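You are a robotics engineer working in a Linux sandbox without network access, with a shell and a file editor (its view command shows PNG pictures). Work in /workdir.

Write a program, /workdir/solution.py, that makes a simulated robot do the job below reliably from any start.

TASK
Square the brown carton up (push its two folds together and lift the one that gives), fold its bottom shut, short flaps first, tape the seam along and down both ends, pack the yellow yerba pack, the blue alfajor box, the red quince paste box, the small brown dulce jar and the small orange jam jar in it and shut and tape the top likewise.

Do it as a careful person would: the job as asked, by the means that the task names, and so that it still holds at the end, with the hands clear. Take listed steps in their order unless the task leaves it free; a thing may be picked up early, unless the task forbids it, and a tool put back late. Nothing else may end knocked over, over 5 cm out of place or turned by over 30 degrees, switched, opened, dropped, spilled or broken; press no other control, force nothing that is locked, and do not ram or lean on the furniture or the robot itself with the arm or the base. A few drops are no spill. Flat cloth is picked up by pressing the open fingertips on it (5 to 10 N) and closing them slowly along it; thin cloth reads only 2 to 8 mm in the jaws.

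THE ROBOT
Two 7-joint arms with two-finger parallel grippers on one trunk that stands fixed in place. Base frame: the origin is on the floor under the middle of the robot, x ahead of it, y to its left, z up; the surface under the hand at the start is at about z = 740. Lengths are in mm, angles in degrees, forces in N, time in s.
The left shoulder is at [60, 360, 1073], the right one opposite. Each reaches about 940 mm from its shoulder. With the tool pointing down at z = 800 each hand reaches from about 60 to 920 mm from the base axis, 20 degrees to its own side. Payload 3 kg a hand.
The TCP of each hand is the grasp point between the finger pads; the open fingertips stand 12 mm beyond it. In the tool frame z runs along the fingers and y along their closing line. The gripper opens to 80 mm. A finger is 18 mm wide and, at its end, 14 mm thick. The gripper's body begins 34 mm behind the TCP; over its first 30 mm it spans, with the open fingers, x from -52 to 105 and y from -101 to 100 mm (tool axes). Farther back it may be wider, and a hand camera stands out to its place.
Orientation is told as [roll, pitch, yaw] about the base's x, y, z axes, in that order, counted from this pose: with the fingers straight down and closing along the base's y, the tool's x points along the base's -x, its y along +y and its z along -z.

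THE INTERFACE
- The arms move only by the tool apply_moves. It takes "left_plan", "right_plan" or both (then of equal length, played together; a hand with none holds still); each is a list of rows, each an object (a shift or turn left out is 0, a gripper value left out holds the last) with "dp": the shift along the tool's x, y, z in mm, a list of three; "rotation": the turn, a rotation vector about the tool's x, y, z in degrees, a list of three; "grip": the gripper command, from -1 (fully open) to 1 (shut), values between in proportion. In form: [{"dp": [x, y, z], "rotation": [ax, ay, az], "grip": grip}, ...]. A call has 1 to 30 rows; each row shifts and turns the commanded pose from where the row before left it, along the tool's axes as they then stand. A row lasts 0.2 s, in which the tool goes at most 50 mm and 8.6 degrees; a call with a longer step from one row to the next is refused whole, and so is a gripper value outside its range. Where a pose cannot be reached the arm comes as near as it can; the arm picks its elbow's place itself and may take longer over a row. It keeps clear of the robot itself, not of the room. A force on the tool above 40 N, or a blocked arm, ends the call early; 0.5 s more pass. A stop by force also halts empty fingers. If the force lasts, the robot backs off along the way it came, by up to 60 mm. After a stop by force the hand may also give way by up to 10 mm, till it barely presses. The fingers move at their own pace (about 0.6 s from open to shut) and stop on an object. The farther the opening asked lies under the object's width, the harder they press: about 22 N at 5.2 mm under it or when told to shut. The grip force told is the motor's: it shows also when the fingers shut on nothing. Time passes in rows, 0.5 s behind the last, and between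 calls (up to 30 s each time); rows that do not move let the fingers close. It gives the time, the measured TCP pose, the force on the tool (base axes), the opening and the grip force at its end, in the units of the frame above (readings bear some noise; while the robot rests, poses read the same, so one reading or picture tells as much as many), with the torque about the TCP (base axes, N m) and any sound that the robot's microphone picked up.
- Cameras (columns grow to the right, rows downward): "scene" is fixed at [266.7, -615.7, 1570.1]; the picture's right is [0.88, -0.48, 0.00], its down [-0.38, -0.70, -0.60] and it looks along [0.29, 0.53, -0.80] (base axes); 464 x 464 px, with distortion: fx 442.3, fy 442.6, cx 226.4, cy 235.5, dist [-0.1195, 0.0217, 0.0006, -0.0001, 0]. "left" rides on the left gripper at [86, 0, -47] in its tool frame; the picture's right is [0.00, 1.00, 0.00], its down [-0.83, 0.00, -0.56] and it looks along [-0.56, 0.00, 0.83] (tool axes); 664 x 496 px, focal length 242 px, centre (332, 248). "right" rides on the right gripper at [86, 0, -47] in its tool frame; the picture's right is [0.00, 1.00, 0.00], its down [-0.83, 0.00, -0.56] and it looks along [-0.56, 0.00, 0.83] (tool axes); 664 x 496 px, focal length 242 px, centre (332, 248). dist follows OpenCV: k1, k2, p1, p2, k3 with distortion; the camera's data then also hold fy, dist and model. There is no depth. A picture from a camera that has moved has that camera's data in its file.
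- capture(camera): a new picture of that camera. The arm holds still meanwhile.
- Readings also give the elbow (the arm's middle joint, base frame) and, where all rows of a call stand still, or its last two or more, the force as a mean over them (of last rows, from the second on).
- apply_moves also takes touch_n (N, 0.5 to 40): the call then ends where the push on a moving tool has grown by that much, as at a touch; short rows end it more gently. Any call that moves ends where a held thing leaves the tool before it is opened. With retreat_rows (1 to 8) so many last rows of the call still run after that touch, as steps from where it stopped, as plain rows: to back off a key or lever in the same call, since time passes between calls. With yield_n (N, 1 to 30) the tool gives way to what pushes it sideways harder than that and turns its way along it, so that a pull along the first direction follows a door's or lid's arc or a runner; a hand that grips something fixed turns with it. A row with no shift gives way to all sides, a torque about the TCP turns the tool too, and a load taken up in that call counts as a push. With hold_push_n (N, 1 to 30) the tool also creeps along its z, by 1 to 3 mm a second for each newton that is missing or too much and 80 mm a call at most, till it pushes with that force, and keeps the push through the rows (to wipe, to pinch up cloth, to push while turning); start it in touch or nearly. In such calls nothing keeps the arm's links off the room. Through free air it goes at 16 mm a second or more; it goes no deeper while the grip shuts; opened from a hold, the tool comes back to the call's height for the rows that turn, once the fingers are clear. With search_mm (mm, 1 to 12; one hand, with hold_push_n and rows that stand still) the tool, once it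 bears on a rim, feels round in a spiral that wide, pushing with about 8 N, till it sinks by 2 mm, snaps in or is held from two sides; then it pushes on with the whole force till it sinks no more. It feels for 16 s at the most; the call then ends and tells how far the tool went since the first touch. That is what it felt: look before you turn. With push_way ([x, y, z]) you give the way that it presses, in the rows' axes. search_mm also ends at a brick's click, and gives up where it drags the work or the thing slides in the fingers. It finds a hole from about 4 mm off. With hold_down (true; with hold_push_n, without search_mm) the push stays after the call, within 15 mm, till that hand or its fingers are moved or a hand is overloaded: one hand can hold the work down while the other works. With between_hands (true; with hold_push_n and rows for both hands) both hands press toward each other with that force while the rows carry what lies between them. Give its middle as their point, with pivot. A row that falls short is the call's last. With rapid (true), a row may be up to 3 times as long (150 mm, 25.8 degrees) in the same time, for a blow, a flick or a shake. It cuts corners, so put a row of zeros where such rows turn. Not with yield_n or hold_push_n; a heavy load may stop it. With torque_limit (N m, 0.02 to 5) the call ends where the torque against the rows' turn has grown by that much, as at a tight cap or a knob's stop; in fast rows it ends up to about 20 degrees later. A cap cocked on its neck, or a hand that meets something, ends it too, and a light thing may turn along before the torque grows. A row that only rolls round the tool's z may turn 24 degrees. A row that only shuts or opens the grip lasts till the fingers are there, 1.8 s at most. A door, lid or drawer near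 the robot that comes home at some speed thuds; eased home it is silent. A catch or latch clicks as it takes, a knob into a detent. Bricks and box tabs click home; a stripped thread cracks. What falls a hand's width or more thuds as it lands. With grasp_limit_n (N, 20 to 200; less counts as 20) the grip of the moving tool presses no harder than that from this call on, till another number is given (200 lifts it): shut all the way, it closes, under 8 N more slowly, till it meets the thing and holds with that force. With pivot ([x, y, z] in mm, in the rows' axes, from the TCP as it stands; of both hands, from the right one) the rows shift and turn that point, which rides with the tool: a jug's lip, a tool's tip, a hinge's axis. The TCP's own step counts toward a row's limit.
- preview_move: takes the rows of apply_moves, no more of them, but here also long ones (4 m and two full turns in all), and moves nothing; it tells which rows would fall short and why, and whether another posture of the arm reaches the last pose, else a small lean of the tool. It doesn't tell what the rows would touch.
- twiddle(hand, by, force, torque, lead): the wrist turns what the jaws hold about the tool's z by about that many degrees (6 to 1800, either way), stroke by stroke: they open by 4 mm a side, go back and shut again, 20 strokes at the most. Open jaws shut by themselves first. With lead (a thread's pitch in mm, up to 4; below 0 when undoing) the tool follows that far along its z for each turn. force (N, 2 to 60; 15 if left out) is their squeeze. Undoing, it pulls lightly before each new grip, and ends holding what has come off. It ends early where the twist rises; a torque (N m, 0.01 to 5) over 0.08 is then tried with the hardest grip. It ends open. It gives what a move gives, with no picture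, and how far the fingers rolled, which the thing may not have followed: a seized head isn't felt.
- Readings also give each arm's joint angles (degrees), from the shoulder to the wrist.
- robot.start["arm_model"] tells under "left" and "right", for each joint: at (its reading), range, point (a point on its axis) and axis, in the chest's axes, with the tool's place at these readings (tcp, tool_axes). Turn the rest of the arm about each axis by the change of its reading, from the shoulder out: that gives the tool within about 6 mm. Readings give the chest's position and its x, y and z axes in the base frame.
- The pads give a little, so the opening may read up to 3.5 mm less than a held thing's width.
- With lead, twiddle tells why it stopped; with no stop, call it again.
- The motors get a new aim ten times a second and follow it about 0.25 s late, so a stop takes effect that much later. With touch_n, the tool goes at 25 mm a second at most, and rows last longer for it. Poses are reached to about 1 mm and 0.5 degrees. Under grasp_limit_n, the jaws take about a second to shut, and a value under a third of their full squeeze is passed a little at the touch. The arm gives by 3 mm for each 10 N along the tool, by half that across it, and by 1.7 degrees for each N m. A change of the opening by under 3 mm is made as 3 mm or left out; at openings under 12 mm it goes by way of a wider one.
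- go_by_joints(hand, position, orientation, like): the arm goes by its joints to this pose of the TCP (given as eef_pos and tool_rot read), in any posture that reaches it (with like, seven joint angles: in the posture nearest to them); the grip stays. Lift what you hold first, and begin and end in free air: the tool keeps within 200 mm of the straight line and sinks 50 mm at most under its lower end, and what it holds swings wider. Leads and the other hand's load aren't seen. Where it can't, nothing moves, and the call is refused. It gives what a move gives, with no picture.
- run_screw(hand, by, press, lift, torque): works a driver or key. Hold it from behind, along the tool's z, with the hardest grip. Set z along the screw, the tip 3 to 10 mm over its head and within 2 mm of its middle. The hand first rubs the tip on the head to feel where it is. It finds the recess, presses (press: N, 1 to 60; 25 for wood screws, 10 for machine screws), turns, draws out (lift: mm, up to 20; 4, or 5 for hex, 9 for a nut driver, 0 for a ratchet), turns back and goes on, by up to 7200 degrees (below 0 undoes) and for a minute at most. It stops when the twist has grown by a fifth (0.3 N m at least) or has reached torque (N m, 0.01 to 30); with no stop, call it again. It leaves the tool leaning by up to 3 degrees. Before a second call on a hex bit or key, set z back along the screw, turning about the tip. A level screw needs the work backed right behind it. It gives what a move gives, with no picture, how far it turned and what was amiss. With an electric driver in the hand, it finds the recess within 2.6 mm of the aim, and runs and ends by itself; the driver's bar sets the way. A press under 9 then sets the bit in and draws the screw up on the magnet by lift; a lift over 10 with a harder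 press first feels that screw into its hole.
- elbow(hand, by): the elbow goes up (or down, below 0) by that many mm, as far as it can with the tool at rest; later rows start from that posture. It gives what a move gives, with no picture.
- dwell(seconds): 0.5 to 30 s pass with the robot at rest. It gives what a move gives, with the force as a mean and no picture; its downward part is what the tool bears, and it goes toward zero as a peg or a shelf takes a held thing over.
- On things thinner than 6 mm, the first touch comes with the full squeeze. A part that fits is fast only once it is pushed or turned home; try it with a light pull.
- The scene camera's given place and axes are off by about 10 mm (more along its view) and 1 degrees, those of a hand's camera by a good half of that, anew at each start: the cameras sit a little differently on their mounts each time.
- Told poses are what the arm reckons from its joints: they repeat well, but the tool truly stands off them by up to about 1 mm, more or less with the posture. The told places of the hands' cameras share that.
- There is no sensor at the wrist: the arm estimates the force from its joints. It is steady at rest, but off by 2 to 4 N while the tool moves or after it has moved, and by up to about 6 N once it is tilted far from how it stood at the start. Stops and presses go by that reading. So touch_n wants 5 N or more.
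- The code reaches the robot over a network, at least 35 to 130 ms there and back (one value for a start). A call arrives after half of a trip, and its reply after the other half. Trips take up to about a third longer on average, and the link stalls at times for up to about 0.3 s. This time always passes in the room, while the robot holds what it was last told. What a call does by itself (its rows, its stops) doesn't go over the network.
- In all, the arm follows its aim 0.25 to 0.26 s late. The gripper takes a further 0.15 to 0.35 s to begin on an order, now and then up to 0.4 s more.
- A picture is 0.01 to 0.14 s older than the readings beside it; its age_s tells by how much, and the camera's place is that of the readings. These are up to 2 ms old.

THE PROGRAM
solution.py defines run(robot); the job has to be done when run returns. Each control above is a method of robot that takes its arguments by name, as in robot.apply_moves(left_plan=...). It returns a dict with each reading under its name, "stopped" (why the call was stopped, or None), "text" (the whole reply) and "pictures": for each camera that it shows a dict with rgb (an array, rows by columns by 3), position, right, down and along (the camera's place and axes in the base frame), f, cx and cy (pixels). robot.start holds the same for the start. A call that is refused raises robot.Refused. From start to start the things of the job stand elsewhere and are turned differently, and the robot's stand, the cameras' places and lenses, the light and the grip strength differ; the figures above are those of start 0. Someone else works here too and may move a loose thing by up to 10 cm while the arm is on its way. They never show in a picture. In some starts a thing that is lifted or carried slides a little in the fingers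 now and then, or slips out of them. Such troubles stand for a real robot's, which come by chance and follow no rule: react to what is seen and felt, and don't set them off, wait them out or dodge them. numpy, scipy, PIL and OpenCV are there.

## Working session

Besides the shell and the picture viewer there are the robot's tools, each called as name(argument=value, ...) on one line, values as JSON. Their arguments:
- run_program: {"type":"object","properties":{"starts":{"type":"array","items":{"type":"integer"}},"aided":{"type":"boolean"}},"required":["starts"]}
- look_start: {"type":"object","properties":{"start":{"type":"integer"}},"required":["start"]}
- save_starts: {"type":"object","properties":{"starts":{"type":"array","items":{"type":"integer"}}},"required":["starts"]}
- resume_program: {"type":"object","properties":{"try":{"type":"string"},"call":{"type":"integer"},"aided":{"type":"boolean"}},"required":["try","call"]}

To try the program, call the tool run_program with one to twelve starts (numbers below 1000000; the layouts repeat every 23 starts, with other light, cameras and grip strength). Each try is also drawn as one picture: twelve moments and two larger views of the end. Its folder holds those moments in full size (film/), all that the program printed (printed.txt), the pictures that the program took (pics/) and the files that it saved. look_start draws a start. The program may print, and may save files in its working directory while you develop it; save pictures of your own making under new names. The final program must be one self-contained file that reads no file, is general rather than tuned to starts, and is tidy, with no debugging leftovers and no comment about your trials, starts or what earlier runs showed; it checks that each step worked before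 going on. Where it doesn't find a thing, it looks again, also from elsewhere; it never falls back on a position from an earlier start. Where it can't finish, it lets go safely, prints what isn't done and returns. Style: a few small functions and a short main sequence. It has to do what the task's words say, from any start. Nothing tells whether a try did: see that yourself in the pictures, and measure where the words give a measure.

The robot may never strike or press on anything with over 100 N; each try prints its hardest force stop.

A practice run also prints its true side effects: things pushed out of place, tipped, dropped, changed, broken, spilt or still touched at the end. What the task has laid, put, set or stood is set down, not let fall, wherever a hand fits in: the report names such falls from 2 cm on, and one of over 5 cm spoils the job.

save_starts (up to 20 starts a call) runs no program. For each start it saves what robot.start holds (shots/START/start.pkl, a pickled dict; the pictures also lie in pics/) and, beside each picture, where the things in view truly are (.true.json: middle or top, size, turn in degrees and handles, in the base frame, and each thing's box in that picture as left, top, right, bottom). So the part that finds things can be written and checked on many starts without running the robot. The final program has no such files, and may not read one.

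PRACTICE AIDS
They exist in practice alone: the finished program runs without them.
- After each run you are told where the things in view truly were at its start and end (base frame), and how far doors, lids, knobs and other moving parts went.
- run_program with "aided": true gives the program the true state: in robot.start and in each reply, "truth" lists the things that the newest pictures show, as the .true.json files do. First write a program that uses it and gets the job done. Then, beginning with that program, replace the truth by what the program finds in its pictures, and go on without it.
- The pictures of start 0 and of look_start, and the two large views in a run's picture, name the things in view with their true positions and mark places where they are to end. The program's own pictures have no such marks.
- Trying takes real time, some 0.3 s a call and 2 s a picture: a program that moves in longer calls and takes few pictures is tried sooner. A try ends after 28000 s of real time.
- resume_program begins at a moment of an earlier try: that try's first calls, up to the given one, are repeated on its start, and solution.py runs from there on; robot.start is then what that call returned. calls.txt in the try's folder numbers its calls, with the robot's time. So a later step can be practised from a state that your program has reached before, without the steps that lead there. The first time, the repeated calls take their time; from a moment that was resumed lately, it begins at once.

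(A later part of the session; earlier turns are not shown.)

```bash
cd /workdir/dev; sed -n 1,520p src/f_steps.py
```

```text
# ---------------------------------------------------------------- the steps

def scatter(xs, ys, yaws):
    return np.random.default_rng(0).uniform(*np.array([xs, ys, yaws]).T, (1200, 3))


def easiest(scene, choices):
    """Of several ways to work on the carton, the strokes that leave the arms and the hands most room."""
    def room(strokes):
        hands = np.vstack([swept(poses, HAND_BALLS) for poses in joined(strokes).values()])
        return min(best_courses(strokes, blocks)[0], least_gap(hands, blocks))
    blocks = scene.blocks(scene.carton)
    return max(choices, key=room)


def squaring_site(scene):
    """Where the flat carton can be opened and taken up; the place where it lies is preferred."""
    here = np.array([*scene.carton.pose[:2, 3], heading(scene.carton.pose)])
    places = np.vstack([here, scatter((max(scene.edge + 70, 420), 700), (-330, -50), (-30, 30))])
    costs = 0.03 * norm((places - here) * [1, 1, 3]) + 8 * (np.arange(len(places)) > 0) + 0.1 * np.maximum(510 - places[:, 0], 0)
    tube = shift(0, -slid(90))
    room = np.vstack([swept([shift(0, -slid(a))], skin(tube_parts(a)[:1])) for a in (2, 135)])
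    return scene.choose_site(places, costs, [squaring_strokes(0), standing_up_strokes(tube, 80, tube @ rz(90))[:4]], room,
                             skin(tube_parts(2)[:1]))


def make_room(scene):
    for _ in range(3):
        site = squaring_site(scene)
        if apart(site, scene.carton.pose) < 8:
            return
        strokes = drag_strokes(scene.carton.pose, site)
        scene.reach(strokes, 80)
        scene.rig.follow(strokes[:2])
        scene.rig.move(strokes[2][1], strokes[2][0], hold_push_n=11)
        scene.rig.follow(strokes[3:])
        scene.expect(site)


def square(scene):
    rig, carton = scene.rig, scene.carton
    scene.expect()
    if carton.shape[0] < 10:
        make_room(scene)
    if carton.shape[0] < 68:
        start = carton.shape[0] * (carton.shape[0] > 10)
        strokes = at(carton.pose, squaring_strokes(start))
        scene.reach(strokes, 80)
        rig.grip(['left'], 50)
        rig.follow(strokes[:4])
        rig.move(strokes[4][1], strokes[4][0], touch_n=8)
        rig.follow(strokes[5:])
        scene.expect(carton.pose @ shift(0, slid(start) - slid(90)), shape=(80,))
    require(68 <= carton.shape[0] < 110, 'the carton has not stayed square')


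def carry(scene, strokes, opening):
    rig = scene.rig
    scene.reach(strokes, opening)
    rig.follow(strokes[:2])
    free = rig.force['left'] - rig.force['right']
    rig.follow(strokes[2:3])
    require(norm(rig.force['left'] - rig.force['right'] - free) > 6, 'the hands do not hold the carton')
    rig.follow(strokes[3:])


def stand_up(scene):
    carton = scene.carton
    places = scatter((max(scene.edge + 100, 450), 650), (-260, -80), (70, 100))
    costs = 0.03 * norm((places - [530, -170, 85]) * [1, 1, 3]) + 0.3 * np.maximum(scene.edge + 135 - places[:, 0], 0)
    tasks = [standing_up_strokes(rz(-90), 90, np.eye(4))[4:], bottom_ends_strokes()]
    site = scene.choose_site(places, costs, tasks, np.array([[0, 0, z, 150] for z in (30, 130)]))
    carry(scene, standing_up_strokes(carton.pose, carton.shape[0], site), 70)
    scene.expect(site, standing(BOTTOM_UP), (0, 0, 0, 0))


def edge_contrast(views, pose, yaw):
    """The step in brightness where the free edge of a short bottom flap lies once it is folded in."""
    flaps = [pose @ rz(yaw) @ shift(0, 122, BOTTOM_UP - 3) @ rx(angle) for angle in range(70, 111, 2)]
    points = np.array([apply(flap, box(range(-40, 41, 10), [0], (75, 87))) for flap in flaps])
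    light = np.log([pick(view.smooth, view.project(points)).sum(-1) + 0.03 for view in views])
    return np.median(light[..., ::2] - light[..., 1::2], -1).min(0).max()


def fold_bottom_ends(scene):
    carton = scene.carton
    strokes = at(carton.pose, bottom_ends_strokes())
    scene.reach(strokes, 80)
    scene.rig.follow(strokes)
    views = scene.expect(shape=(0, 0, 86, 86))
    require(all(edge_contrast(views, carton.pose, yaw) > 0.25 for yaw in (-90, 90)), 'a short bottom flap has not stayed down')
    carton.shape = *carton.shape[:2], 86, 86


def working_site(scene, height):
    """Where the upper flaps can be worked; the seam points at the right shoulder, which keeps the arms apart."""
    def bearing(places): return np.degrees(np.arctan2(places[:, 1] - SHOULDER[1], places[:, 0] - SHOULDER[0]))
    carton = scene.carton
    places = scatter((max(scene.edge + 102, 390), max(scene.edge + 140, 590)), (-300, -40), (-12, 22))
    places[:, 2] += bearing(places)
    places[0] = *carton.pose[:2, 3], heading(carton.pose)
    costs = 0.02 * norm(places[:, :2] - [520, -160]) + 0.15 * np.maximum(scene.edge + 145 - places[:, 0], 0)
    costs += 0.03 * np.maximum(places[:, 2] - bearing(places) - 5, 0) ** 2 + 4 * (np.arange(len(places)) > 0)
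    tasks = [taping_strokes(height)]
    if height == BOTTOM_UP:
        tasks, flaps = tasks + [bottom_sides_strokes()], (0, 0, 0, 0)
    else:
        sides, flaps = top_sides_strokes(), (-70, -70, 0, 0)
        tasks += [spreading_strokes(), top_ends_strokes() + sides[2:5:2], sides[:2],
                  *(packing_strokes(name, PACKING[name][1][0]) for name in GOODS)]
        grasps = [block(thing.pose, (-35, 35), (-108, 108), (0, 300)) for thing in scene.others() if thing.name in list(GOODS)[:3]]
        walls = skin([box((-126, 126), (-128, 128), [100])])
        costs -= [min(least_gap(swept([place(x, y, TABLE, yaw)], walls), grasps), 0) / 2 for x, y, yaw in places]
    guns = swept([pose @ inv(GUN_GRASP) for pose in joined(tasks[0])['right']], GUN_BALLS)
    room = np.vstack([guns, skin(standing(UPRIGHT)(*flaps))])
    return scene.choose_site(places, costs, tasks, room, skin(carton.model(*carton.shape)[:1]))


def slide(scene, height):
    rig, carton = scene.rig, scene.carton
    site = working_site(scene, height)
    if apart(site, carton.pose) < 8:
        return
    strokes = easiest(scene, [sliding_strokes(carton.pose, site, height, camera) for camera in (0, 180)])
    scene.reach(strokes, 45)
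    rig.follow(strokes[:1])
    rig.grip(['left'], 0, 20)
    rig.follow(strokes[1:2])
    rig.grip(['left'], 30)
    rig.follow(strokes[2:])
    scene.expect(site)
    require(apart(carton.pose, site) < 30, 'the carton has not followed the hand')


def fold_bottom_sides(scene):
    strokes = at(scene.carton.pose, bottom_sides_strokes())
    scene.reach(strokes, 50)
    scene.rig.follow(strokes)
    scene.expect(shape=(53, 53, 88, 88))
    require(min(scene.carton.shape[:2]) > 35, 'a long bottom flap has not stayed folded')


def hover(scene, thing, hand, choose, opening, then=()):
    """Brings a hand over a thing and makes sure that it is still there. Returns the chosen poses: over it, at it, ..."""
    thing.on_table = True
    for _ in range(5):
        (poses, *details), seen = choose(), thing.pose
        errand = [(40, {hand: poses})], opening, *scene.others(scene.things['leaflet'])
        scene.approach(*errand, then=then)
        scene.find(thing, [scene.look(hand)], [hand])
        if apart(thing.pose, seen) < 15:
            if apart(scene.rig.pose[hand], poses[0]) > 10:
                scene.approach(*errand, then=then)
            return [thing.pose @ inv(seen) @ pose for pose in poses], *details
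    raise Trouble(f'the {thing.name} is not where it was seen')


def pick_up(scene, thing, hand, poses, width, body, limit):
    """Follows the poses, and shuts the fingers on the thing at the last but one."""
    rig, (grasp, lift) = scene.rig, inv(thing.pose) @ poses[-2:]
    rig.feel({hand: poses[:-1]}, 8)
    rig.grip([hand], 0, limit)
    require(-6 < rig.opening[hand] - width < 13, f'the fingers have missed the {thing.name}')
    scene.held[hand], rig.load[hand] = (thing, [grasp, lift], rig.opening[hand]), [swept([inv(grasp)], body)]
    thing.home, thing.on_table = thing.pose if thing.home is None else thing.home, False
    rig.move({hand: [raised(poses[-2], 10), poses[-1]]}, 20)


def release(scene, hand):
    rig = scene.rig
    rig.grip([hand], rig.opening[hand] + (10 if hand == 'left' else 35))
    scene.held.pop(hand)
    rig.load[hand] = ()


def put_back(scene, hand):
    """Sets the held thing down at its home."""
    rig, (thing, poses, _) = scene.rig, scene.held[hand]
    grasp, lift = thing.home @ poses
    rig.travel([(20, {hand: [lift, grasp]})], scene.blocks())
    rig.feel({hand: [raised(grasp, 22)]}, 8)
    rig.move({hand: [raised(grasp, -8)]}, 4, touch_n=6)
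    rig.grip([hand], rig.opening[hand] + 10)
    rig.grip([hand], 0, 20)                     # straightens what has twisted in the fingers
    release(scene, hand)
    thing.pose, thing.home, thing.on_table = thing.home, None, True
    rig.move({hand: [raised(grasp, 55), lift]}, 25)


def fetch_gun(scene, height):
    def choose():
        grasp = gun.pose @ GUN_GRASP
        return [[gun.pose @ shift(-45, -17, 160) @ DOWN, raised(grasp, 60), grasp, shift(40, -25, 115) @ grasp]]
    gun, then = scene.gun, at(scene.carton.pose, taping_strokes(height))
    pick_up(scene, gun, 'right', *hover(scene, gun, 'right', choose, 55, then), 21, GUN_BALLS, 200)


def tape_shares(views, pose, height):
    """How much of the seam, and of the way down the near and the far end, is redder than the card on both sides."""
    def redder(view, line):
        rgb = pick(view.smooth, view.project(apply(pose, line[:, None] + box([0], (-44, 0, 44), [0])))) + 0.01
        red = np.log(rgb[..., 0] / rgb[..., 1])
        return red[:, 1] - red[:, ::2].max(1) > 0.05

    ends = [box([x], [0], range(height - 30, height - 3, 2)) for x in (-124, 124)]
    lines = zip([box(range(-114, 115, 3), [0], [height + 4]), *ends], ((0, 0, 1), (-1, 0, 0), (1, 0, 0)))
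    return [np.mean(np.any([redder(view, line) for view in views
                            if (apply(inv(pose), view.pose[:3, 3]) - line[0]) @ normal > 0], 0)) for line, normal in lines]


def lay_tape(scene, height):
    """One strip; the left hand keeps the flaps down and the carton in its place."""
    rig, carton = scene.rig, scene.carton
    strokes = at(carton.pose, taping_strokes(height))
    scene.reach(strokes, 80)
    rig.follow(strokes[1:3])
    press = max(30 - rig.reply['right_grip_force'], 0) / 2                      # a weak grip gives way more
    require(any('rip' in rig.follow(at(carton.pose, taping_strokes(height, press + more)[3:5])) for more in (0, 4, 8)),
            'the tape does not stick')
    rig.follow(strokes[5:6])
    rig.move(strokes[6][1], strokes[6][0], touch_n=7)
    longer = rig.pose['right'][2, 3] - strokes[6][1]['right'][0][2, 3] - 9.5     # the touch tells how the gun is held
    rig.follow(at(carton.pose, taping_strokes(height, press, longer))[7:])
    carton.shape = 90, 90, 90, 90


def is_taped(scene, height):
    """Whether tape holds the flaps shut, along the seam and down both ends. Glare can hide it in some views."""
    carton, views = scene.carton, scene.expect()
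    for turn in (0, -35, 25) if min(carton.shape[:2]) > 78 else ():
        views += scene.watch(carton, turn=turn) if turn else []
        seam, *ends = tape_shares(views, carton.pose, height)
        if seam > 0.93 and min(ends) > 0.7:
            return True
    return False


def tape(scene, height):
    if min(scene.carton.shape[:2]) > 78 and is_taped(scene, height):
        return
    fetch_gun(scene, height)
    lay_tape(scene, height)
    put_back(scene, 'right')
    require(is_taped(scene, height), 'no tape holds the flaps along the seam and down both ends')


def shift_for_flip(scene):
    carton = scene.carton
    places = scatter((max(scene.edge + 102, 420), max(scene.edge + 150, 600)), (-260, -100), (-10, 20))
    places[0] = *carton.pose[:2, 3], heading(carton.pose)
    costs = 0.02 * norm(places[:, :2] - places[0, :2]) + 0.15 * np.maximum(scene.edge + 145 - places[:, 0], 0)
    walls, centre = skin(carton.model(*carton.shape)[:1]), shift(0, 0, BOTTOM_UP / 2)
    room = swept([raised(centre, 78) @ ry(turn) @ inv(centre) for turn in range(0, 181, 30)], walls)
    site = scene.choose_site(places, costs + 4 * (np.arange(len(places)) > 0), [flipping_strokes()], room, walls)
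    if apart(site, carton.pose) > 8:
        strokes = easiest(scene, [shifting_strokes(carton.pose, site, diagonal, camera) for diagonal in (1, -1) for camera in (0, 180)])
        scene.reach(strokes, 80)
        scene.rig.follow(strokes)
        scene.expect(site)
        require(apart(carton.pose, site) < 30, 'the carton has not followed the hands')


def flip(scene):
    carton = scene.carton
    carry(scene, at(carton.pose, flipping_strokes()), 50)
    views = scene.expect(None, standing(UPRIGHT), (0, 0, 0, 0))
    if tape_shares(views, carton.pose, BOTTOM_UP)[0] > 0.7:
        carton.model, carton.shape = standing(BOTTOM_UP), (90, 90, 90, 90)
        raise Trouble('the carton is still bottom up')


def spread(scene):
    strokes = at(scene.carton.pose, spreading_strokes())
    scene.reach(strokes, 50)
    scene.rig.follow(strokes)
    scene.expect(shape=(-32, -32, 0, 0))
    require(max(scene.carton.shape[:2]) < -20, 'a long top flap has not stayed out of the way')


def hand_round(width):
    """The balls of a hand that is opened round something of this width."""
    fingers = [(0, side * (width / 2 + 15), z, 10) for side in (-1, 1) for z in (3, -15)]
    return np.vstack([HAND_BALLS[HAND_BALLS[:, 2] < -20], fingers])


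def choose_grasp(scene, thing):
    """The best way to take a good so that it can be packed: the hand's poses, the hold for the carton, and if it is easy."""
    _, length, width, height = GOODS[thing.name]
    hand, found = hand_round(width), []
    for rank, hold in enumerate(PACKING[thing.name][1]):
        inside = best_courses(at(scene.carton.pose, packing_strokes(thing.name, hold)), [])[0]
        for yaw in range(0, 360, 180 if length > width else 20):
            for lean in range(-30, 31, 6):
                z = TRAY_FLOOR + height - GRIP_DEPTH - abs(lean) / 4
                grasp = thing.pose @ place(0, 0, z, yaw) @ rx(lean) @ ry(hold[1]) @ DOWN
                poses = [grasp @ shift(0, 0, -75), grasp, shift(-20, 10, 110) @ grasp]
                room = 10 + 2 * least_gap(swept(poses[:2], hand), scene.blocks(thing, scene.things['tray']))
                found.append((min(inside, room, 20), abs(lean) / 2 + 1.5 * rank, poses, hold, room > 6 and abs(lean) <= 12))
    best, chosen = -999, None
    for hope, cost, poses, hold, easy in sorted(found, key=lambda f: f[1] - f[0]):
        margin = margin_of('left', poses) if hope - cost > best else -999
        if min(hope, margin) - cost > best:
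            best, chosen = min(hope, margin) - cost, (poses, hold, easy and margin > 6)
    return chosen


def take(scene, thing):
    """Picks a good up with the left hand. Returns the hold for the carton."""
    _, length, width, height = GOODS[thing.name]
    poses, hold, _ = hover(scene, thing, 'left', lambda: choose_grasp(scene, thing), width + 18)
    body = np.array([(side * (length - width) / 2, 0, TRAY_FLOOR + height / 2, 40) for side in (-1, 0, 1)])
    pick_up(scene, thing, 'left', poses, width - 2, body, 20)
    return hold


def move_aside(scene, jar, thing):
    """Sets a jar on a spot of the tray that has room for it and the hand, far from the thing."""
    def merit(home):
        hand = swept(home @ scene.held['left'][1], hand_round(GOODS[jar.name][2]))
        gap = least_gap(np.vstack([hand, [*home[:2, 3], TABLE + 40, 30]]), scene.blocks(tray, table=False))
        return 10 * min(gap, 25) + norm(home[:3, 3] - thing.pose[:3, 3])

    tray = scene.things['tray']
    take(scene, jar)
    jar.home = max((shift(*spot) for spot in apply(tray.pose, box(range(-55, 56, 10), range(-105, 106, 10), [0]))), key=merit)
    put_back(scene, 'left')


def draw_in(scene, thing):
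    """Draws a good towards the middle of the tray, as far as the way is free."""
    rig, tray, (_, length, width, _) = scene.rig, scene.things['tray'], GOODS[thing.name]
    poses, *_ = hover(scene, thing, 'left', lambda: choose_grasp(scene, thing), width + 26)
    body, way = skin([box((-length / 2, length / 2), (-width / 2 - 15, width / 2 + 15), [30])]), np.eye(4)
    for share in np.linspace(0.1, 1, 10):
        farther = shift(*share * (tray.middle() - thing.middle())[:2])
        if least_gap(swept([farther @ thing.pose], body), scene.blocks(thing, tray, table=False)) < 3:
            break
        way = farther
    rig.feel({'left': poses[:2]}, 8)
    rig.grip(['left'], 0, 20)
    rig.move({'left': [raised(poses[1], 5), raised(way @ poses[1], 5), way @ poses[1]]}, 10)
    rig.grip(['left'], width + 26)
    rig.move({'left': [way @ poses[0]]}, 18)
    thing.pose = way @ thing.pose


def clear_the_way(scene, thing):
    """While a good is hard to take, the jars next to it are moved aside, and then it is drawn in."""
    jars = [jar for jar in scene.others(thing) if 'jar' in jar.name and norm(jar.middle() - thing.middle()) < 110]
    for jar in sorted(jars, key=lambda jar: -jar.middle()[1]):
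        if not choose_grasp(scene, thing)[2]:
            move_aside(scene, jar, thing)
    if not choose_grasp(scene, thing)[2] and 40 < norm((thing.middle() - scene.things['tray'].middle())[:2]) < 160:
        draw_in(scene, thing)


def seen_inside(view, pose, name):
    """How well the best patch in the carton shows the top of this good."""
    colour, length, width, height = GOODS[name]
    xs, colour = (range(-100, 101, 5), colour) if length > width else (range(-20, 46, 5), 'shaded ' + colour)
    patches = box(xs, range(-60, 61, 5), [3.5 + height])[:, None] + drum(0, 0, min(width / 2 - 8, 14), [0])
    return pick(view.likeness(colour), view.project(apply(pose, patches))).mean(1).max()


def is_packed(scene, name):
    scene.rig.grip(['left'], 80)
    views = [scene.look(hand) for hand in HANDS]
    scene.find(scene.carton, views)
    return seen_inside(views[0], scene.carton.pose, name) > 0.58


def shove(scene, name, hold):
    """Pushes a box on to its place in the carton, where the hand is too wide to set it down."""
    scene.rig.grip(['left'], 0)
    scene.rig.follow(at(scene.carton.pose, shoving_strokes(name, hold)))
    for share in (0.5, 1, 0.5):
        scene.rig.grip(['left'], share * PACKING[name][3])


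def pack(scene, name):
    rig, carton, thing = scene.rig, scene.carton, scene.things[name]
    if not thing.on_table:                      # it has left the fingers in an earlier attempt, perhaps in the carton
        scene.approach(at(carton.pose, [(30, {'left': [slot(0, 270, 0, 0, 18, -1)]})]), 80)
        if is_packed(scene, name):
            return
    clear_the_way(scene, thing)
    hold = take(scene, thing)
    strokes = at(carton.pose, packing_strokes(name, hold))
    flap = block(carton.pose @ shift(0, 82, UPRIGHT) @ rx(carton.shape[0]), (-118, 118), (-2, 2), (0, 81), -10)
    rig.travel(strokes, scene.blocks(), [flap, *scene.blocks(carton)])          # the wrist comes close to the left flap
    rig.feel(strokes[0][1], 10, 15)
    rig.move(strokes[1][1], 3, touch_n=6)
    require(rig.opening['left'] > GOODS[name][2] - 10, f'the {name} has left the fingers')
    release(scene, 'left')
    rig.follow(strokes[2:3])
    if PACKING[name][2]:
        shove(scene, name, hold)
    rig.follow(strokes[3:])
    require(is_packed(scene, name), f'the {name} is not in the carton')


def fold_top(scene):
    rig, carton = scene.rig, scene.carton
    scene.expect()
    ends, sides = at(carton.pose, top_ends_strokes()), at(carton.pose, top_sides_strokes())
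    scene.reach(ends + sides[2:5:2], 80)
    rig.follow(ends)
    scene.approach([(20, {'left': [rig.aim['left']]})] + sides, 50, carton, kept=['left'])
    rig.follow(sides[:4])
    rig.grip(['left'], 50)
    rig.follow(sides[4:])
    scene.expect(shape=(50, 50, 60, 60))
    require(min(carton.shape[:2]) > 25, 'a long top flap has not stayed folded')


STEPS = [('look round', Scene.survey), ('square the carton', square), ('stand it bottom up', stand_up),
         ('fold the short bottom flaps', fold_bottom_ends), ('slide it round', slide, BOTTOM_UP),
         ('fold the long bottom flaps', fold_bottom_sides), ('tape the bottom', tape, BOTTOM_UP),
         ('set it straight', shift_for_flip), ('turn it upright', flip),
         ('slide it into reach', slide, UPRIGHT), ('open the top', spread),
         *((f'pack the {name}', pack, name) for name in GOODS), ('shut the top', fold_top),
         ('tape the top', tape, UPRIGHT)]


def let_go(scene):
    """Puts back what the hands still hold, and takes them up from the work."""
    rig = scene.rig
    rig.rest(1)
    for hand in HANDS:
        if hand in scene.held and rig.opening[hand] < scene.held[hand][2] - 6:
            release(scene, hand)
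        if hand not in scene.held:
            rig.grip([hand], max(rig.opening[hand] + 10, 30))
            rig.move({hand: [rig.pose[hand] @ shift(0, 0, -20)]}, 10)
    for hand in HANDS:
        rig.nudge([hand], (0, 0, np.clip(TABLE + 300 - rig.pose[hand][2, 3], 0, 200)), step=15)
    for hand in list(scene.held):
        put_back(scene, hand)


def succeeds(scene, name, step, *details):
    """Tries a step up to seven times; after a failure the hands let go and the carton is looked at anew."""
    for attempt in range(7):
        try:
            if attempt:
                let_go(scene)
            if attempt and scene.carton.on_table:
                scene.expect()
            step(scene, *details)
            return True
        except Trouble as trouble:
            print(f'Trying to {name}: {trouble}.')
    return False


def run(robot):
    scene = Scene(Rig(robot))
    for k, step in enumerate(STEPS):
        if not succeeds(scene, *step):
            succeeds(scene, 'let go', let_go)
            print('Not done:', ', '.join(name for name, *_ in STEPS[k:]))
            return
    print('The carton is packed and taped.')
```

```bash
cd /workdir/dev; cat src/a_base.py
```

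```text
import re

import cv2
import numpy as np
from scipy.optimize import least_squares
from scipy.spatial.transform import Rotation

HANDS = ('left', 'right')


class Trouble(Exception):
    """A step did not work."""


def require(condition, complaint):
    if not condition:
        raise Trouble(complaint)


# ---------------------------------------------------------------- poses (4 x 4, mm and degrees)

def shift(x=0.0, y=0.0, z=0.0):
    pose = np.eye(4)
    pose[:3, 3] = x, y, z
    return pose


def spin(vector):
    pose = np.eye(4)
    pose[:3, :3] = Rotation.from_rotvec(vector, degrees=True).as_matrix()
    return pose


def rx(a): return spin([a, 0, 0])
def ry(a): return spin([0, a, 0])
def rz(a): return spin([0, 0, a])
def sin(a): return np.sin(np.radians(a))
def cos(a): return np.cos(np.radians(a))
def inv(pose): return np.linalg.inv(pose)
def norm(v): return np.linalg.norm(v, axis=-1)
def unit(v): return v / norm(v)[..., None]
def dot(a, b): return (a * b).sum(-1)
def wrap(a, period=360): return (a + period / 2) % period - period / 2
def heading(pose): return np.degrees(np.arctan2(pose[1, 0], pose[0, 0]))
def rotvec(pose): return Rotation.from_matrix(pose[:3, :3]).as_rotvec(degrees=True)
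def apply(pose, points): return np.asarray(points, float) @ pose[:3, :3].T + pose[:3, 3]
def place(x, y, z, yaw): return shift(x, y, z) @ rz(yaw)
def raised(pose, height): return shift(0, 0, height) @ pose
def apart(a, b): return norm(a[:3, 3] - b[:3, 3]) + 2 * norm(rotvec(inv(a) @ b))


DOWN = ry(180)                      # fingers down, closing along y, camera towards -x
MIRROR = np.diag([1.0, -1.0, 1.0, 1.0])


def blend(a, b, f):
    pose = a @ spin(f * rotvec(inv(a) @ b))
    pose[:3, 3] = a[:3, 3] + f * (b[:3, 3] - a[:3, 3])
    return pose


def refine(plan, step, turn):
    """Splits the legs of a plan {hand: poses} evenly, for all its hands alike."""
    out = {hand: [poses[0]] for hand, poses in plan.items()}
    for k in range(1, len(next(iter(plan.values())))):
        legs = [inv(poses[k - 1]) @ poses[k] for poses in plan.values()]
        n = int(max(max(norm(leg[:3, 3]) / step, norm(rotvec(leg)) / turn) for leg in legs)) + 1
        for hand, poses in plan.items():
            out[hand] += [blend(poses[k - 1], poses[k], i / n) for i in range(1, n + 1)]
    return out


def pair(frames, poses):
    """The left hand takes these poses in these frames, the right one their mirror images."""
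    frames = frames if isinstance(frames, list) else [frames] * len(poses)
    return {'left': [f @ p for f, p in zip(frames, poses)],
            'right': [f @ MIRROR @ p @ MIRROR for f, p in zip(frames, poses)]}


def part(plan, start, stop=None):
    return {hand: poses[start:stop] for hand, poses in plan.items()}


def at(frame, strokes):
    """Puts strokes, which are pairs of a step length and a plan, into a frame."""
    return [(step, {hand: [frame @ pose for pose in poses] for hand, poses in plan.items()}) for step, plan in strokes]


def joined(strokes):
    plan = {hand: [pose for _, plan in strokes for pose in plan.get(hand, ())] for hand in HANDS}
    return {hand: poses for hand, poses in plan.items() if poses}


# ---------------------------------------------------------------- the arms

SHOULDER = np.array([60.0, -360.0, 1073.0])         # of the right arm; the left is its mirror image
LOW = np.array([-164, -99, -164, 6, -164, -33, -209.0])
HIGH = np.array([164, 99, 164, 174, 164, 179, 119.0])
AXES = [2, 1, 2, 1, 2, 1, 2]                        # of the joints, each in its own frame
OFFSETS = (0, 0), (0, 0), (0, 0), (82.5, 316), (-82.5, 384), (0, 0), (-88, 207)     # x and z from the joint before
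# balls (x, y, z, radius) that cover the arm, each in the frame of a joint, and those of the hand in the tool's frame
ARM_LINKS = [0, 0, 2, 2, 3, 3, 4, 4, 4, 4, 4, 5, 5]
ARM_BALLS = np.array([(0, 80, 0, 75), (0, -80, 0, 75), (0, 0, 156, 62), (0, 0, 236, 62), (0, 50, 0, 62),
                      (0, -50, 0, 62), (0, 0, -320, 58), (0, 0, -250, 58), (2, 62, -158, 38), (2, 64, -85, 46),
                      (2, 78, 0, 53), (0, -24, -19, 52), (-81, 0, -36, 48)], float)
HAND_BALLS = np.array([(0, 0, -193, 46), (0, 0, -132, 45), (86, 0, -70, 21), (50, 0, -88, 14), (-35, 0, -62, 18),
                       *((0, y, z, 24) for y in (-78, -39, 0, 39, 78) for z in (-57, -85)),
                       *((0, y, -8, 18) for y in (-40, 0, 40))], float)
ELBOW, FOREARM, HAND = 4, 8, len(ARM_BALLS)         # where these parts begin among all the balls


def other_hand(hand):
    return HANDS[hand == 'left']


def sided(hand, pose):
    return MIRROR @ pose @ MIRROR if hand == 'left' else pose


def joint_frames(q):
    """The frames of the right arm's joints for rows of joint angles; the last one is the tool's."""
    frames = [shift(*SHOULDER)]
    for axis, (x, z), c, s in zip(AXES, OFFSETS, cos(q.T), sin(q.T)):
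        step, a, b = np.tile(shift(x, 0, z), (len(q), 1, 1)), (axis + 1) % 3, (axis + 2) % 3
        step[:, a, a], step[:, a, b], step[:, b, a], step[:, b, b] = c, -s, s, c
        frames.append(frames[-1] @ step)
    return np.stack(frames[1:], 1)


def postures(hand, pose):
    """The joint angles that reach a pose, for many values of the last joint."""
    def angle(a, b, axis): return np.degrees(np.arctan2(dot(np.cross(a, b), axis), dot(a, b)))
    x, y, z, p = sided(hand, pose)[:3].T
    q7 = np.arange(LOW[6] + 1, HIGH[6], 3.0)
    offset = np.outer(cos(q7), x) - np.outer(sin(q7), y)
    a6 = np.cross(z, offset)
    reach = p - 207 * z + 88 * offset - SHOULDER
    r, upper, fore = norm(reach), np.hypot(316, 82.5), np.hypot(384, 82.5)
    bend1, bend2 = np.arctan2(82.5, 316), np.arctan2(82.5, 384)
    found = []
    with np.errstate(invalid='ignore'):
        q4 = 180 + np.degrees(bend1 + bend2 - np.arccos((upper ** 2 + fore ** 2 - r ** 2) / (2 * upper * fore)))
        along = unit(reach - a6 * dot(reach, a6)[:, None])
        c = np.cos(np.arccos((fore ** 2 + r ** 2 - upper ** 2) / (2 * fore * r)) + bend2) * r / dot(reach, along)
        for sign in (1, -1):
            a5 = along * c[:, None] + sign * np.cross(a6, along) * np.sqrt(1 - c * c)[:, None]
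            a4 = unit(np.cross(reach, a5))
            a3 = a5 * cos(q4)[:, None] - np.cross(a4, a5) * sin(q4)[:, None]
            for front in (1, -1):
                q1 = np.degrees(np.arctan2(front * a3[:, 1], front * a3[:, 0]))
                a2 = np.column_stack([-sin(q1), cos(q1), 0 * q1])
                found.append(np.column_stack([q1, front * np.degrees(np.arccos(a3[:, 2])), angle(a2, a4, a3), q4,
                                              angle(a4, a6, a5), angle(a5, z[None], a6), q7]))
        q = np.vstack(found)
        return q[((q > LOW) & (q < HIGH)).all(1) & (np.abs(q[:, 0]) < 115)]


def joint_courses(hand, q, poses):
    """How the arm follows poses from rows of joint angles: with the least joint motion, shying from the joints' ends."""
    course = []
    for pose in poses:
        goal = sided(hand, pose)
        for shyness in (0.5, 0):
            frames = joint_frames(q)
            tool, axes = frames[:, -1], frames[:, range(7), :3, AXES].swapaxes(0, 1)
            rates = np.dstack([np.radians(np.cross(axes, tool[:, None, :3, 3] - frames[..., :3, 3])), axes])
            turn = np.degrees(np.cross(tool[:, :3, :3], goal[:3, :3], axis=-2).sum(-1)) / 2
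            push = shyness * (np.clip(q, LOW + 16, HIGH - 16) - q)
            error = np.hstack([goal[:3, 3] - tool[:, :3, 3], turn]) - (push[..., None] * rates).sum(1)
            weights = np.linalg.solve(rates.swapaxes(1, 2) @ rates + 1e-4 * np.eye(6), error[..., None])
            q = q + push + (rates @ weights)[..., 0]
        course.append(q)
    return np.stack(course, 1)


def balls(hand, q, load=()):
    """Balls that cover an arm, its hand and the load, for any array of postures: centres and radii."""
    local = np.vstack([ARM_BALLS, HAND_BALLS, *load])
    frames = joint_frames(q.reshape(-1, 7))[:, ARM_LINKS + [6] * (len(local) - HAND)]
    side = np.array([1, -1 if hand == 'left' else 1, 1])
    local[HAND:, :3] *= side
    centres = (frames[..., :3, :3] @ local[:, :3, None])[..., 0] + frames[..., :3, 3]
    return (centres * side).reshape(*q.shape[:-1], -1, 3), local[:, 3]


def ball_gaps(centres, radii, others, sizes):
    """The gaps between each of some balls and each of the others."""
    squares = dot(centres, centres)[..., None] + dot(others, others)[..., None, :] - 2 * centres @ others.swapaxes(-1, -2)
    return np.sqrt(np.abs(squares)) - radii[:, None] - sizes


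def shoulder_gap(centres, radii):
    """How near an arm comes to its own shoulder."""
    return ball_gaps(centres[..., FOREARM:, :], radii[FOREARM:], centres[..., :2, :], radii[:2]).min((-2, -1))


def block(pose, xs, ys, zs, pad=0):
    """An obstacle: a box in the given frame, padded all round."""
    low, high = np.array([xs, ys, zs], float).T
    return inv(pose @ shift(*(low + high) / 2)), (high - low) / 2, pad


def clearance(points, radii, blocks):
    """The least gap between each row of balls and the obstacles."""
    columns = points.reshape(-1, 3).T.copy()
    gap = np.full(columns.shape[1], 1e3)
    for to_local, half, pad in blocks:
        d = np.abs(to_local[:3, :3] @ columns + to_local[:3, 3:]) - half[:, None]
        gap = np.minimum(gap, np.sqrt((np.maximum(d, 0) ** 2).sum(0)) + np.minimum(d.max(0), 0) - pad)
    return (gap.reshape(points.shape[:-1]) - radii).min(-1)


BODY = [block(np.eye(4), (-200, 140), (-450, 450), (0, 760)),
        *(block(np.eye(4), (60, 60), (y, y), (740, 1073), 115) for y in (-360, 360))]


def timeline(strokes):
    """The poses of the hands side by side; a hand that has no part in a stroke waits."""
    line = {hand: poses[:1] for hand, poses in joined(strokes).items()}
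    for _, plan in strokes:
        for hand, poses in line.items():
            poses += plan.get(hand, poses[-1:] * len(next(iter(plan.values()))))
    return refine(line, 60, 12)


def rate_courses(hand, courses, poses, blocks):
    """For each course of an arm: its margin to joint ends, jerks and obstacles, its awkwardness, and its balls."""
    centres, radii = balls(hand, courses)
    short = norm(centres[:, :, HAND] - [apply(pose, HAND_BALLS[0, :3]) for pose in poses])
    elbow = centres[:, :, ELBOW:ELBOW + 2, 2].mean(2)
    jerk = np.abs(np.diff(courses, axis=1, prepend=courses[:, :1])).max(2)
    margins = [np.minimum(courses - LOW, HIGH - courses).min(2), courses[..., 3] - 35, 36 - 0.8 * jerk, (elbow - 1000) / 4,
               40 - 4 * short, 2 * shoulder_gap(centres, radii) - 14,
               clearance(centres[:, :, ELBOW:HAND], radii[ELBOW:HAND], blocks + BODY) - 8]
    cost = (1400 - elbow.mean(1)) / 60 + 0.01 * np.abs(courses[..., :3]).sum(2).mean(1)
    return np.min(margins, (0, 2)), cost, centres, radii


def best_courses(strokes, blocks, now=None, kept=()):
    """The arms' postures along strokes with the widest margin, also to each other: (margin, {hand: postures}).

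    Only the first posture can be chosen, and not even that for the kept hands, which go on from where they are now.
    """
    courses, rated, chosen = {}, {}, {}
    for hand, poses in timeline(strokes).items():
        starts = now[hand][None] if hand in kept else postures(hand, poses[0])
        if not len(starts):
            return -99, {}
        courses[hand] = joint_courses(hand, starts[::len(starts) // 60 + 1], poses)
        rated[hand] = rate_courses(hand, courses[hand], poses, blocks)
    margins = {}
    for hand in list(courses) * len(courses):
        (margin, cost, centres, radii), other = rated[hand], other_hand(hand)
        if other in chosen:
            gaps = ball_gaps(centres, radii, rated[other][2][chosen[other]], radii)
            gaps[..., HAND:, HAND:] = 99            # how near the hands come is the strokes' own affair
            margin = np.minimum(margin, gaps.min((1, 2, 3)) - 12)
        if now:
            cost = cost + 0.012 * np.abs(courses[hand][:, 0] - now[hand]).max(1)
        chosen[hand] = (np.minimum(margin, 17 + margin / 10) - cost).argmax()
        margins[hand] = margin[chosen[hand]]
    return min(margins.values()), {hand: courses[hand][k] for hand, k in chosen.items()}


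def margin_of(hand, poses, blocks=()):
    return best_courses([(40, {hand: poses})], list(blocks))[0]


def swept(poses, local):
    """The balls that ride with a frame, at all of its poses."""
    return np.vstack([np.column_stack([apply(pose, local[:, :3]), local[:, 3]]) for pose in poses])


def least_gap(spheres, blocks):
    return clearance(spheres[:, :3], spheres[:, 3], blocks)


OUTWARD = {'left': np.array([0, 40, 15]), 'right': np.array([0, -40, 15])}


class Rig:
    """The robot: readings, straight moves and planned travel."""

    def __init__(self, robot):
        self.robot = robot
        self.load = {hand: () for hand in HANDS}
        self.read(robot.start)
        self.aim = dict(self.pose)

    def read(self, reply):
        self.reply = reply
        self.pose = {hand: shift(*reply[hand + '_eef_pos']) @ rz(yaw) @ ry(pitch) @ rx(roll) @ DOWN
                     for hand in HANDS for roll, pitch, yaw in [reply[hand + '_tool_rot']]}
        self.q, self.force, self.opening = ({hand: np.array(reply[f'{hand}_{key}'], float) for hand in HANDS}
                                            for key in ('joint angles', 'wrist_force', 'opening'))
        return reply

    def move(self, plan, step=40, **options):
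        """Follows {hand: poses} in straight legs. Returns what was heard; a touch (touch_n) ends it early."""
        heard, hitches = '', 0
        while any(plan.values()):
            path = refine({hand: [self.aim[hand], *poses] for hand, poses in plan.items()}, step, np.clip(step / 4, 2, 7))
            rows, plan = {}, part(path, 31)
            for hand, poses in part(path, 0, 31).items():
                legs = [inv(a) @ b for a, b in zip(poses, poses[1:])]
                rows[hand + '_plan'] = [{'dp': leg[:3, 3].tolist(), 'rotation': rotvec(leg).tolist()} for leg in legs]
                self.aim[hand] = poses[-1]
            reply = self.read(self.robot.apply_moves(**rows, **options))
            heard += ''.join(line for line in reply['text'].splitlines() if line.startswith('heard'))
            errors = [inv(self.aim[hand]) @ self.pose[hand] for hand in plan]
            if reply['stopped'] or any(norm(e[:3, 3]) > 18 or norm(rotvec(e)) > 8 for e in errors):
                self.aim = dict(self.pose)
                hitch = re.search(r'row (\d+).*blocked', reply['stopped'] or '')
                if hitch and hitches < 2:           # an arm that is slow in changing its posture also counts as blocked
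                    plan, hitches = part(path, int(hitch[1])), hitches + 1
                elif reply['stopped'] and 'touch_n' in options:
                    break
                else:
                    raise Trouble(reply['stopped'] or 'an arm fell short of its aim')
        return heard

    def feel(self, plan, step, force=10):
        """Moves gently, where nothing should be met."""
        self.move(plan, step, touch_n=force)
        require(not self.reply['stopped'], self.reply['stopped'])

    def follow(self, strokes):
        return ''.join(self.move(plan, step) for step, plan in strokes)

    def nudge(self, hands, offset, **options):
        """Shifts hands along the base's axes."""
        return self.move({hand: [shift(*offset) @ self.aim[hand]] for hand in hands}, **options)

    def grip(self, hands, opening, limit=200):
        rows = {hand + '_plan': [{'grip': float(np.clip(1 - opening / 40, -1, 1))}] for hand in hands}
        self.read(self.robot.apply_moves(**rows, grasp_limit_n=limit))

    def rest(self, seconds):
        self.read(self.robot.dwell(seconds=seconds))

    def gaps(self, hand, q, blocks=()):
        """The least gaps to the obstacles and to the other arm, for rows of joint angles."""
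        other = other_hand(hand)
        centres, radii = balls(hand, q, self.load[hand])
        between = ball_gaps(centres, radii, *balls(other, self.q[other], self.load[other]))
        around = clearance(centres[:, ELBOW:], radii[ELBOW:], [*blocks, *BODY])
        return np.minimum(around, shoulder_gap(centres, radii) + 15), between.min((1, 2))

    def route(self, hand, goal, blocks, distance):
        """Joint angles along a free way to the goal, if there is one: two trees grow towards each other."""
        start, rng = self.q[hand], np.random.default_rng(distance)
        ends = list(zip((start, goal), *self.gaps(hand, np.array([start, goal]), blocks)))

        def advance(a, b):
            way = np.linspace(a, b, int(np.abs(b - a).max() / 2.5) + 2)
            need = np.min([np.array(gaps)[:, None] - 3 + np.abs(way - end).max(1) / 2 for end, *gaps in ends], 0)
            free = (np.array(self.gaps(hand, way, blocks)) > np.minimum(need, [[35], [distance]])).all(0)
            return b if free.all() else way[max(free.argmin() - 2, 0)]

        trees = [[start]], [[goal]]
        for attempt in range(1500):
            target = start + (goal - start) * rng.random() + rng.normal(0, min(attempt, 10 + attempt / 20), 7)
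            target = np.clip(target, LOW + 8, HIGH - 8)
            for tree in trees[::-1] if attempt % 2 else trees:
                path = tree[norm(np.array([p[-1] for p in tree]) - target).argmin()]
                target = advance(path[-1], target)
                tree.append(path + [target])
            if norm(trees[0][-1][-1] - trees[1][-1][-1]) == 0:
                stops, way = trees[0][-1][1:] + trees[1][-1][-2::-1], [start]
                while stops:
                    k = max([0] + [k for k, stop in enumerate(stops) if advance(way[-1], stop) is stop])
                    way += list(np.linspace(way[-1], stops[k], int(np.abs(stops[k] - way[-1]).max() / 35) + 2)[1:])
                    stops = stops[k + 1:]
                return way[1:]
        return []

    def step_aside(self, hand, course, distance):
        """Takes a hand up and outwards till its arm is that far from these postures of the other arm."""
        for _ in range(5):
            if self.gaps(other_hand(hand), course)[1].min() < distance:
                self.nudge([hand], OUTWARD[hand])

    def go_near(self, hand, q, pose, blocks):
        """Goes by the joints to a pose in the given posture, or as near to it as the other arm allows."""
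        stops = joint_courses(hand, q[None], [shift(*k * OUTWARD[hand]) @ pose for k in range(7)])[0]
        for distance, nearest in ((45, 0), (70, 2), (95, 4)):
            self.step_aside(hand, self.q[other_hand(hand)][None], distance)
            goal = stops[max(np.argmax(self.gaps(hand, stops)[1] > distance), nearest)]
            way = self.route(hand, goal, blocks, distance)
            if way and all(self.hop(hand, stop) for stop in way):
                return
        raise Trouble(f'the {hand} arm finds no free way')

    def go_straight(self, hand, strokes, blocks, work):
        """Goes to where the strokes begin without a change of posture, if that suits them and the way is free."""
        ends = self.aim[hand], joined(strokes)[hand][0]
        for top in (0, *(max(end[2, 3] for end in ends) + extra for extra in (0, 70))):
            stops = [raised(end, max(top - end[2, 3], 0)) for end in ends] + [ends[1]]
            way = refine({hand: [ends[0], *stops]}, 30, 8)
            margin, courses = best_courses([(40, way)], blocks, self.q, [hand])
            course, gaps = courses[hand], self.gaps(hand, courses[hand], blocks)[0]
            margin = min(margin, best_courses(strokes, work, {**self.q, hand: course[-1]}, [hand])[0])
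            if margin > 2 and gaps.min() > min(gaps[0], gaps[-1], 25) - 5:
                self.step_aside(other_hand(hand), course, 45)
                if self.gaps(hand, course)[1].min() > 25:
                    self.move({hand: stops}, 30)
                    return True
        return False

    def travel(self, strokes, blocks, work=None, kept=(), then=()):
        """Goes round the blocks to where the strokes begin.

        The postures suit the strokes, the blocks at work and, if they can, the strokes that are to follow then.
        """
        work, plan = blocks if work is None else work, joined(strokes)
        there = [hand for hand in plan if hand in kept or self.load[hand] and self.go_straight(hand, strokes, blocks, work)]
        for kept, wanted, enough in ((there, then, 3), (there, (), -8), (kept, (), -8)):
            margin, courses = best_courses([*strokes, *wanted], work, self.q, kept)
            if margin > enough:
                break
        require(margin > -8, 'a place is out of reach')
        for hand, poses in timeline(strokes).items():
            if other_hand(hand) not in plan:
                self.step_aside(other_hand(hand), courses[hand][:len(poses)], 45)
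        first = {hand: poses[:1] for hand, poses in plan.items() if hand not in kept}
        for hand, (pose,) in first.items():
            self.go_near(hand, courses[hand][0], pose, blocks)
        self.move(first)

    def hop(self, hand, q):
        pose = sided(hand, joint_frames(q[None])[0, -1])
        r = (pose @ DOWN)[:3, :3]
        yaw = np.degrees(np.arctan2(r[1, 0], r[0, 0]))
        r = rz(-yaw)[:3, :3] @ r
        angles = [np.degrees(np.arctan2(-r[1, 2], r[1, 1])), np.degrees(np.arctan2(-r[2, 0], r[0, 0])), yaw]
        try:
            reply = self.read(self.robot.go_by_joints(hand=hand, position=pose[:3, 3].tolist(),
                                                      orientation=[float(a) for a in angles], like=q.tolist()))
        except self.robot.Refused:
            return False
        self.aim[hand] = self.pose[hand] if reply['stopped'] else pose
        if reply['stopped']:
            raise Trouble(reply['stopped'])
        return True
```

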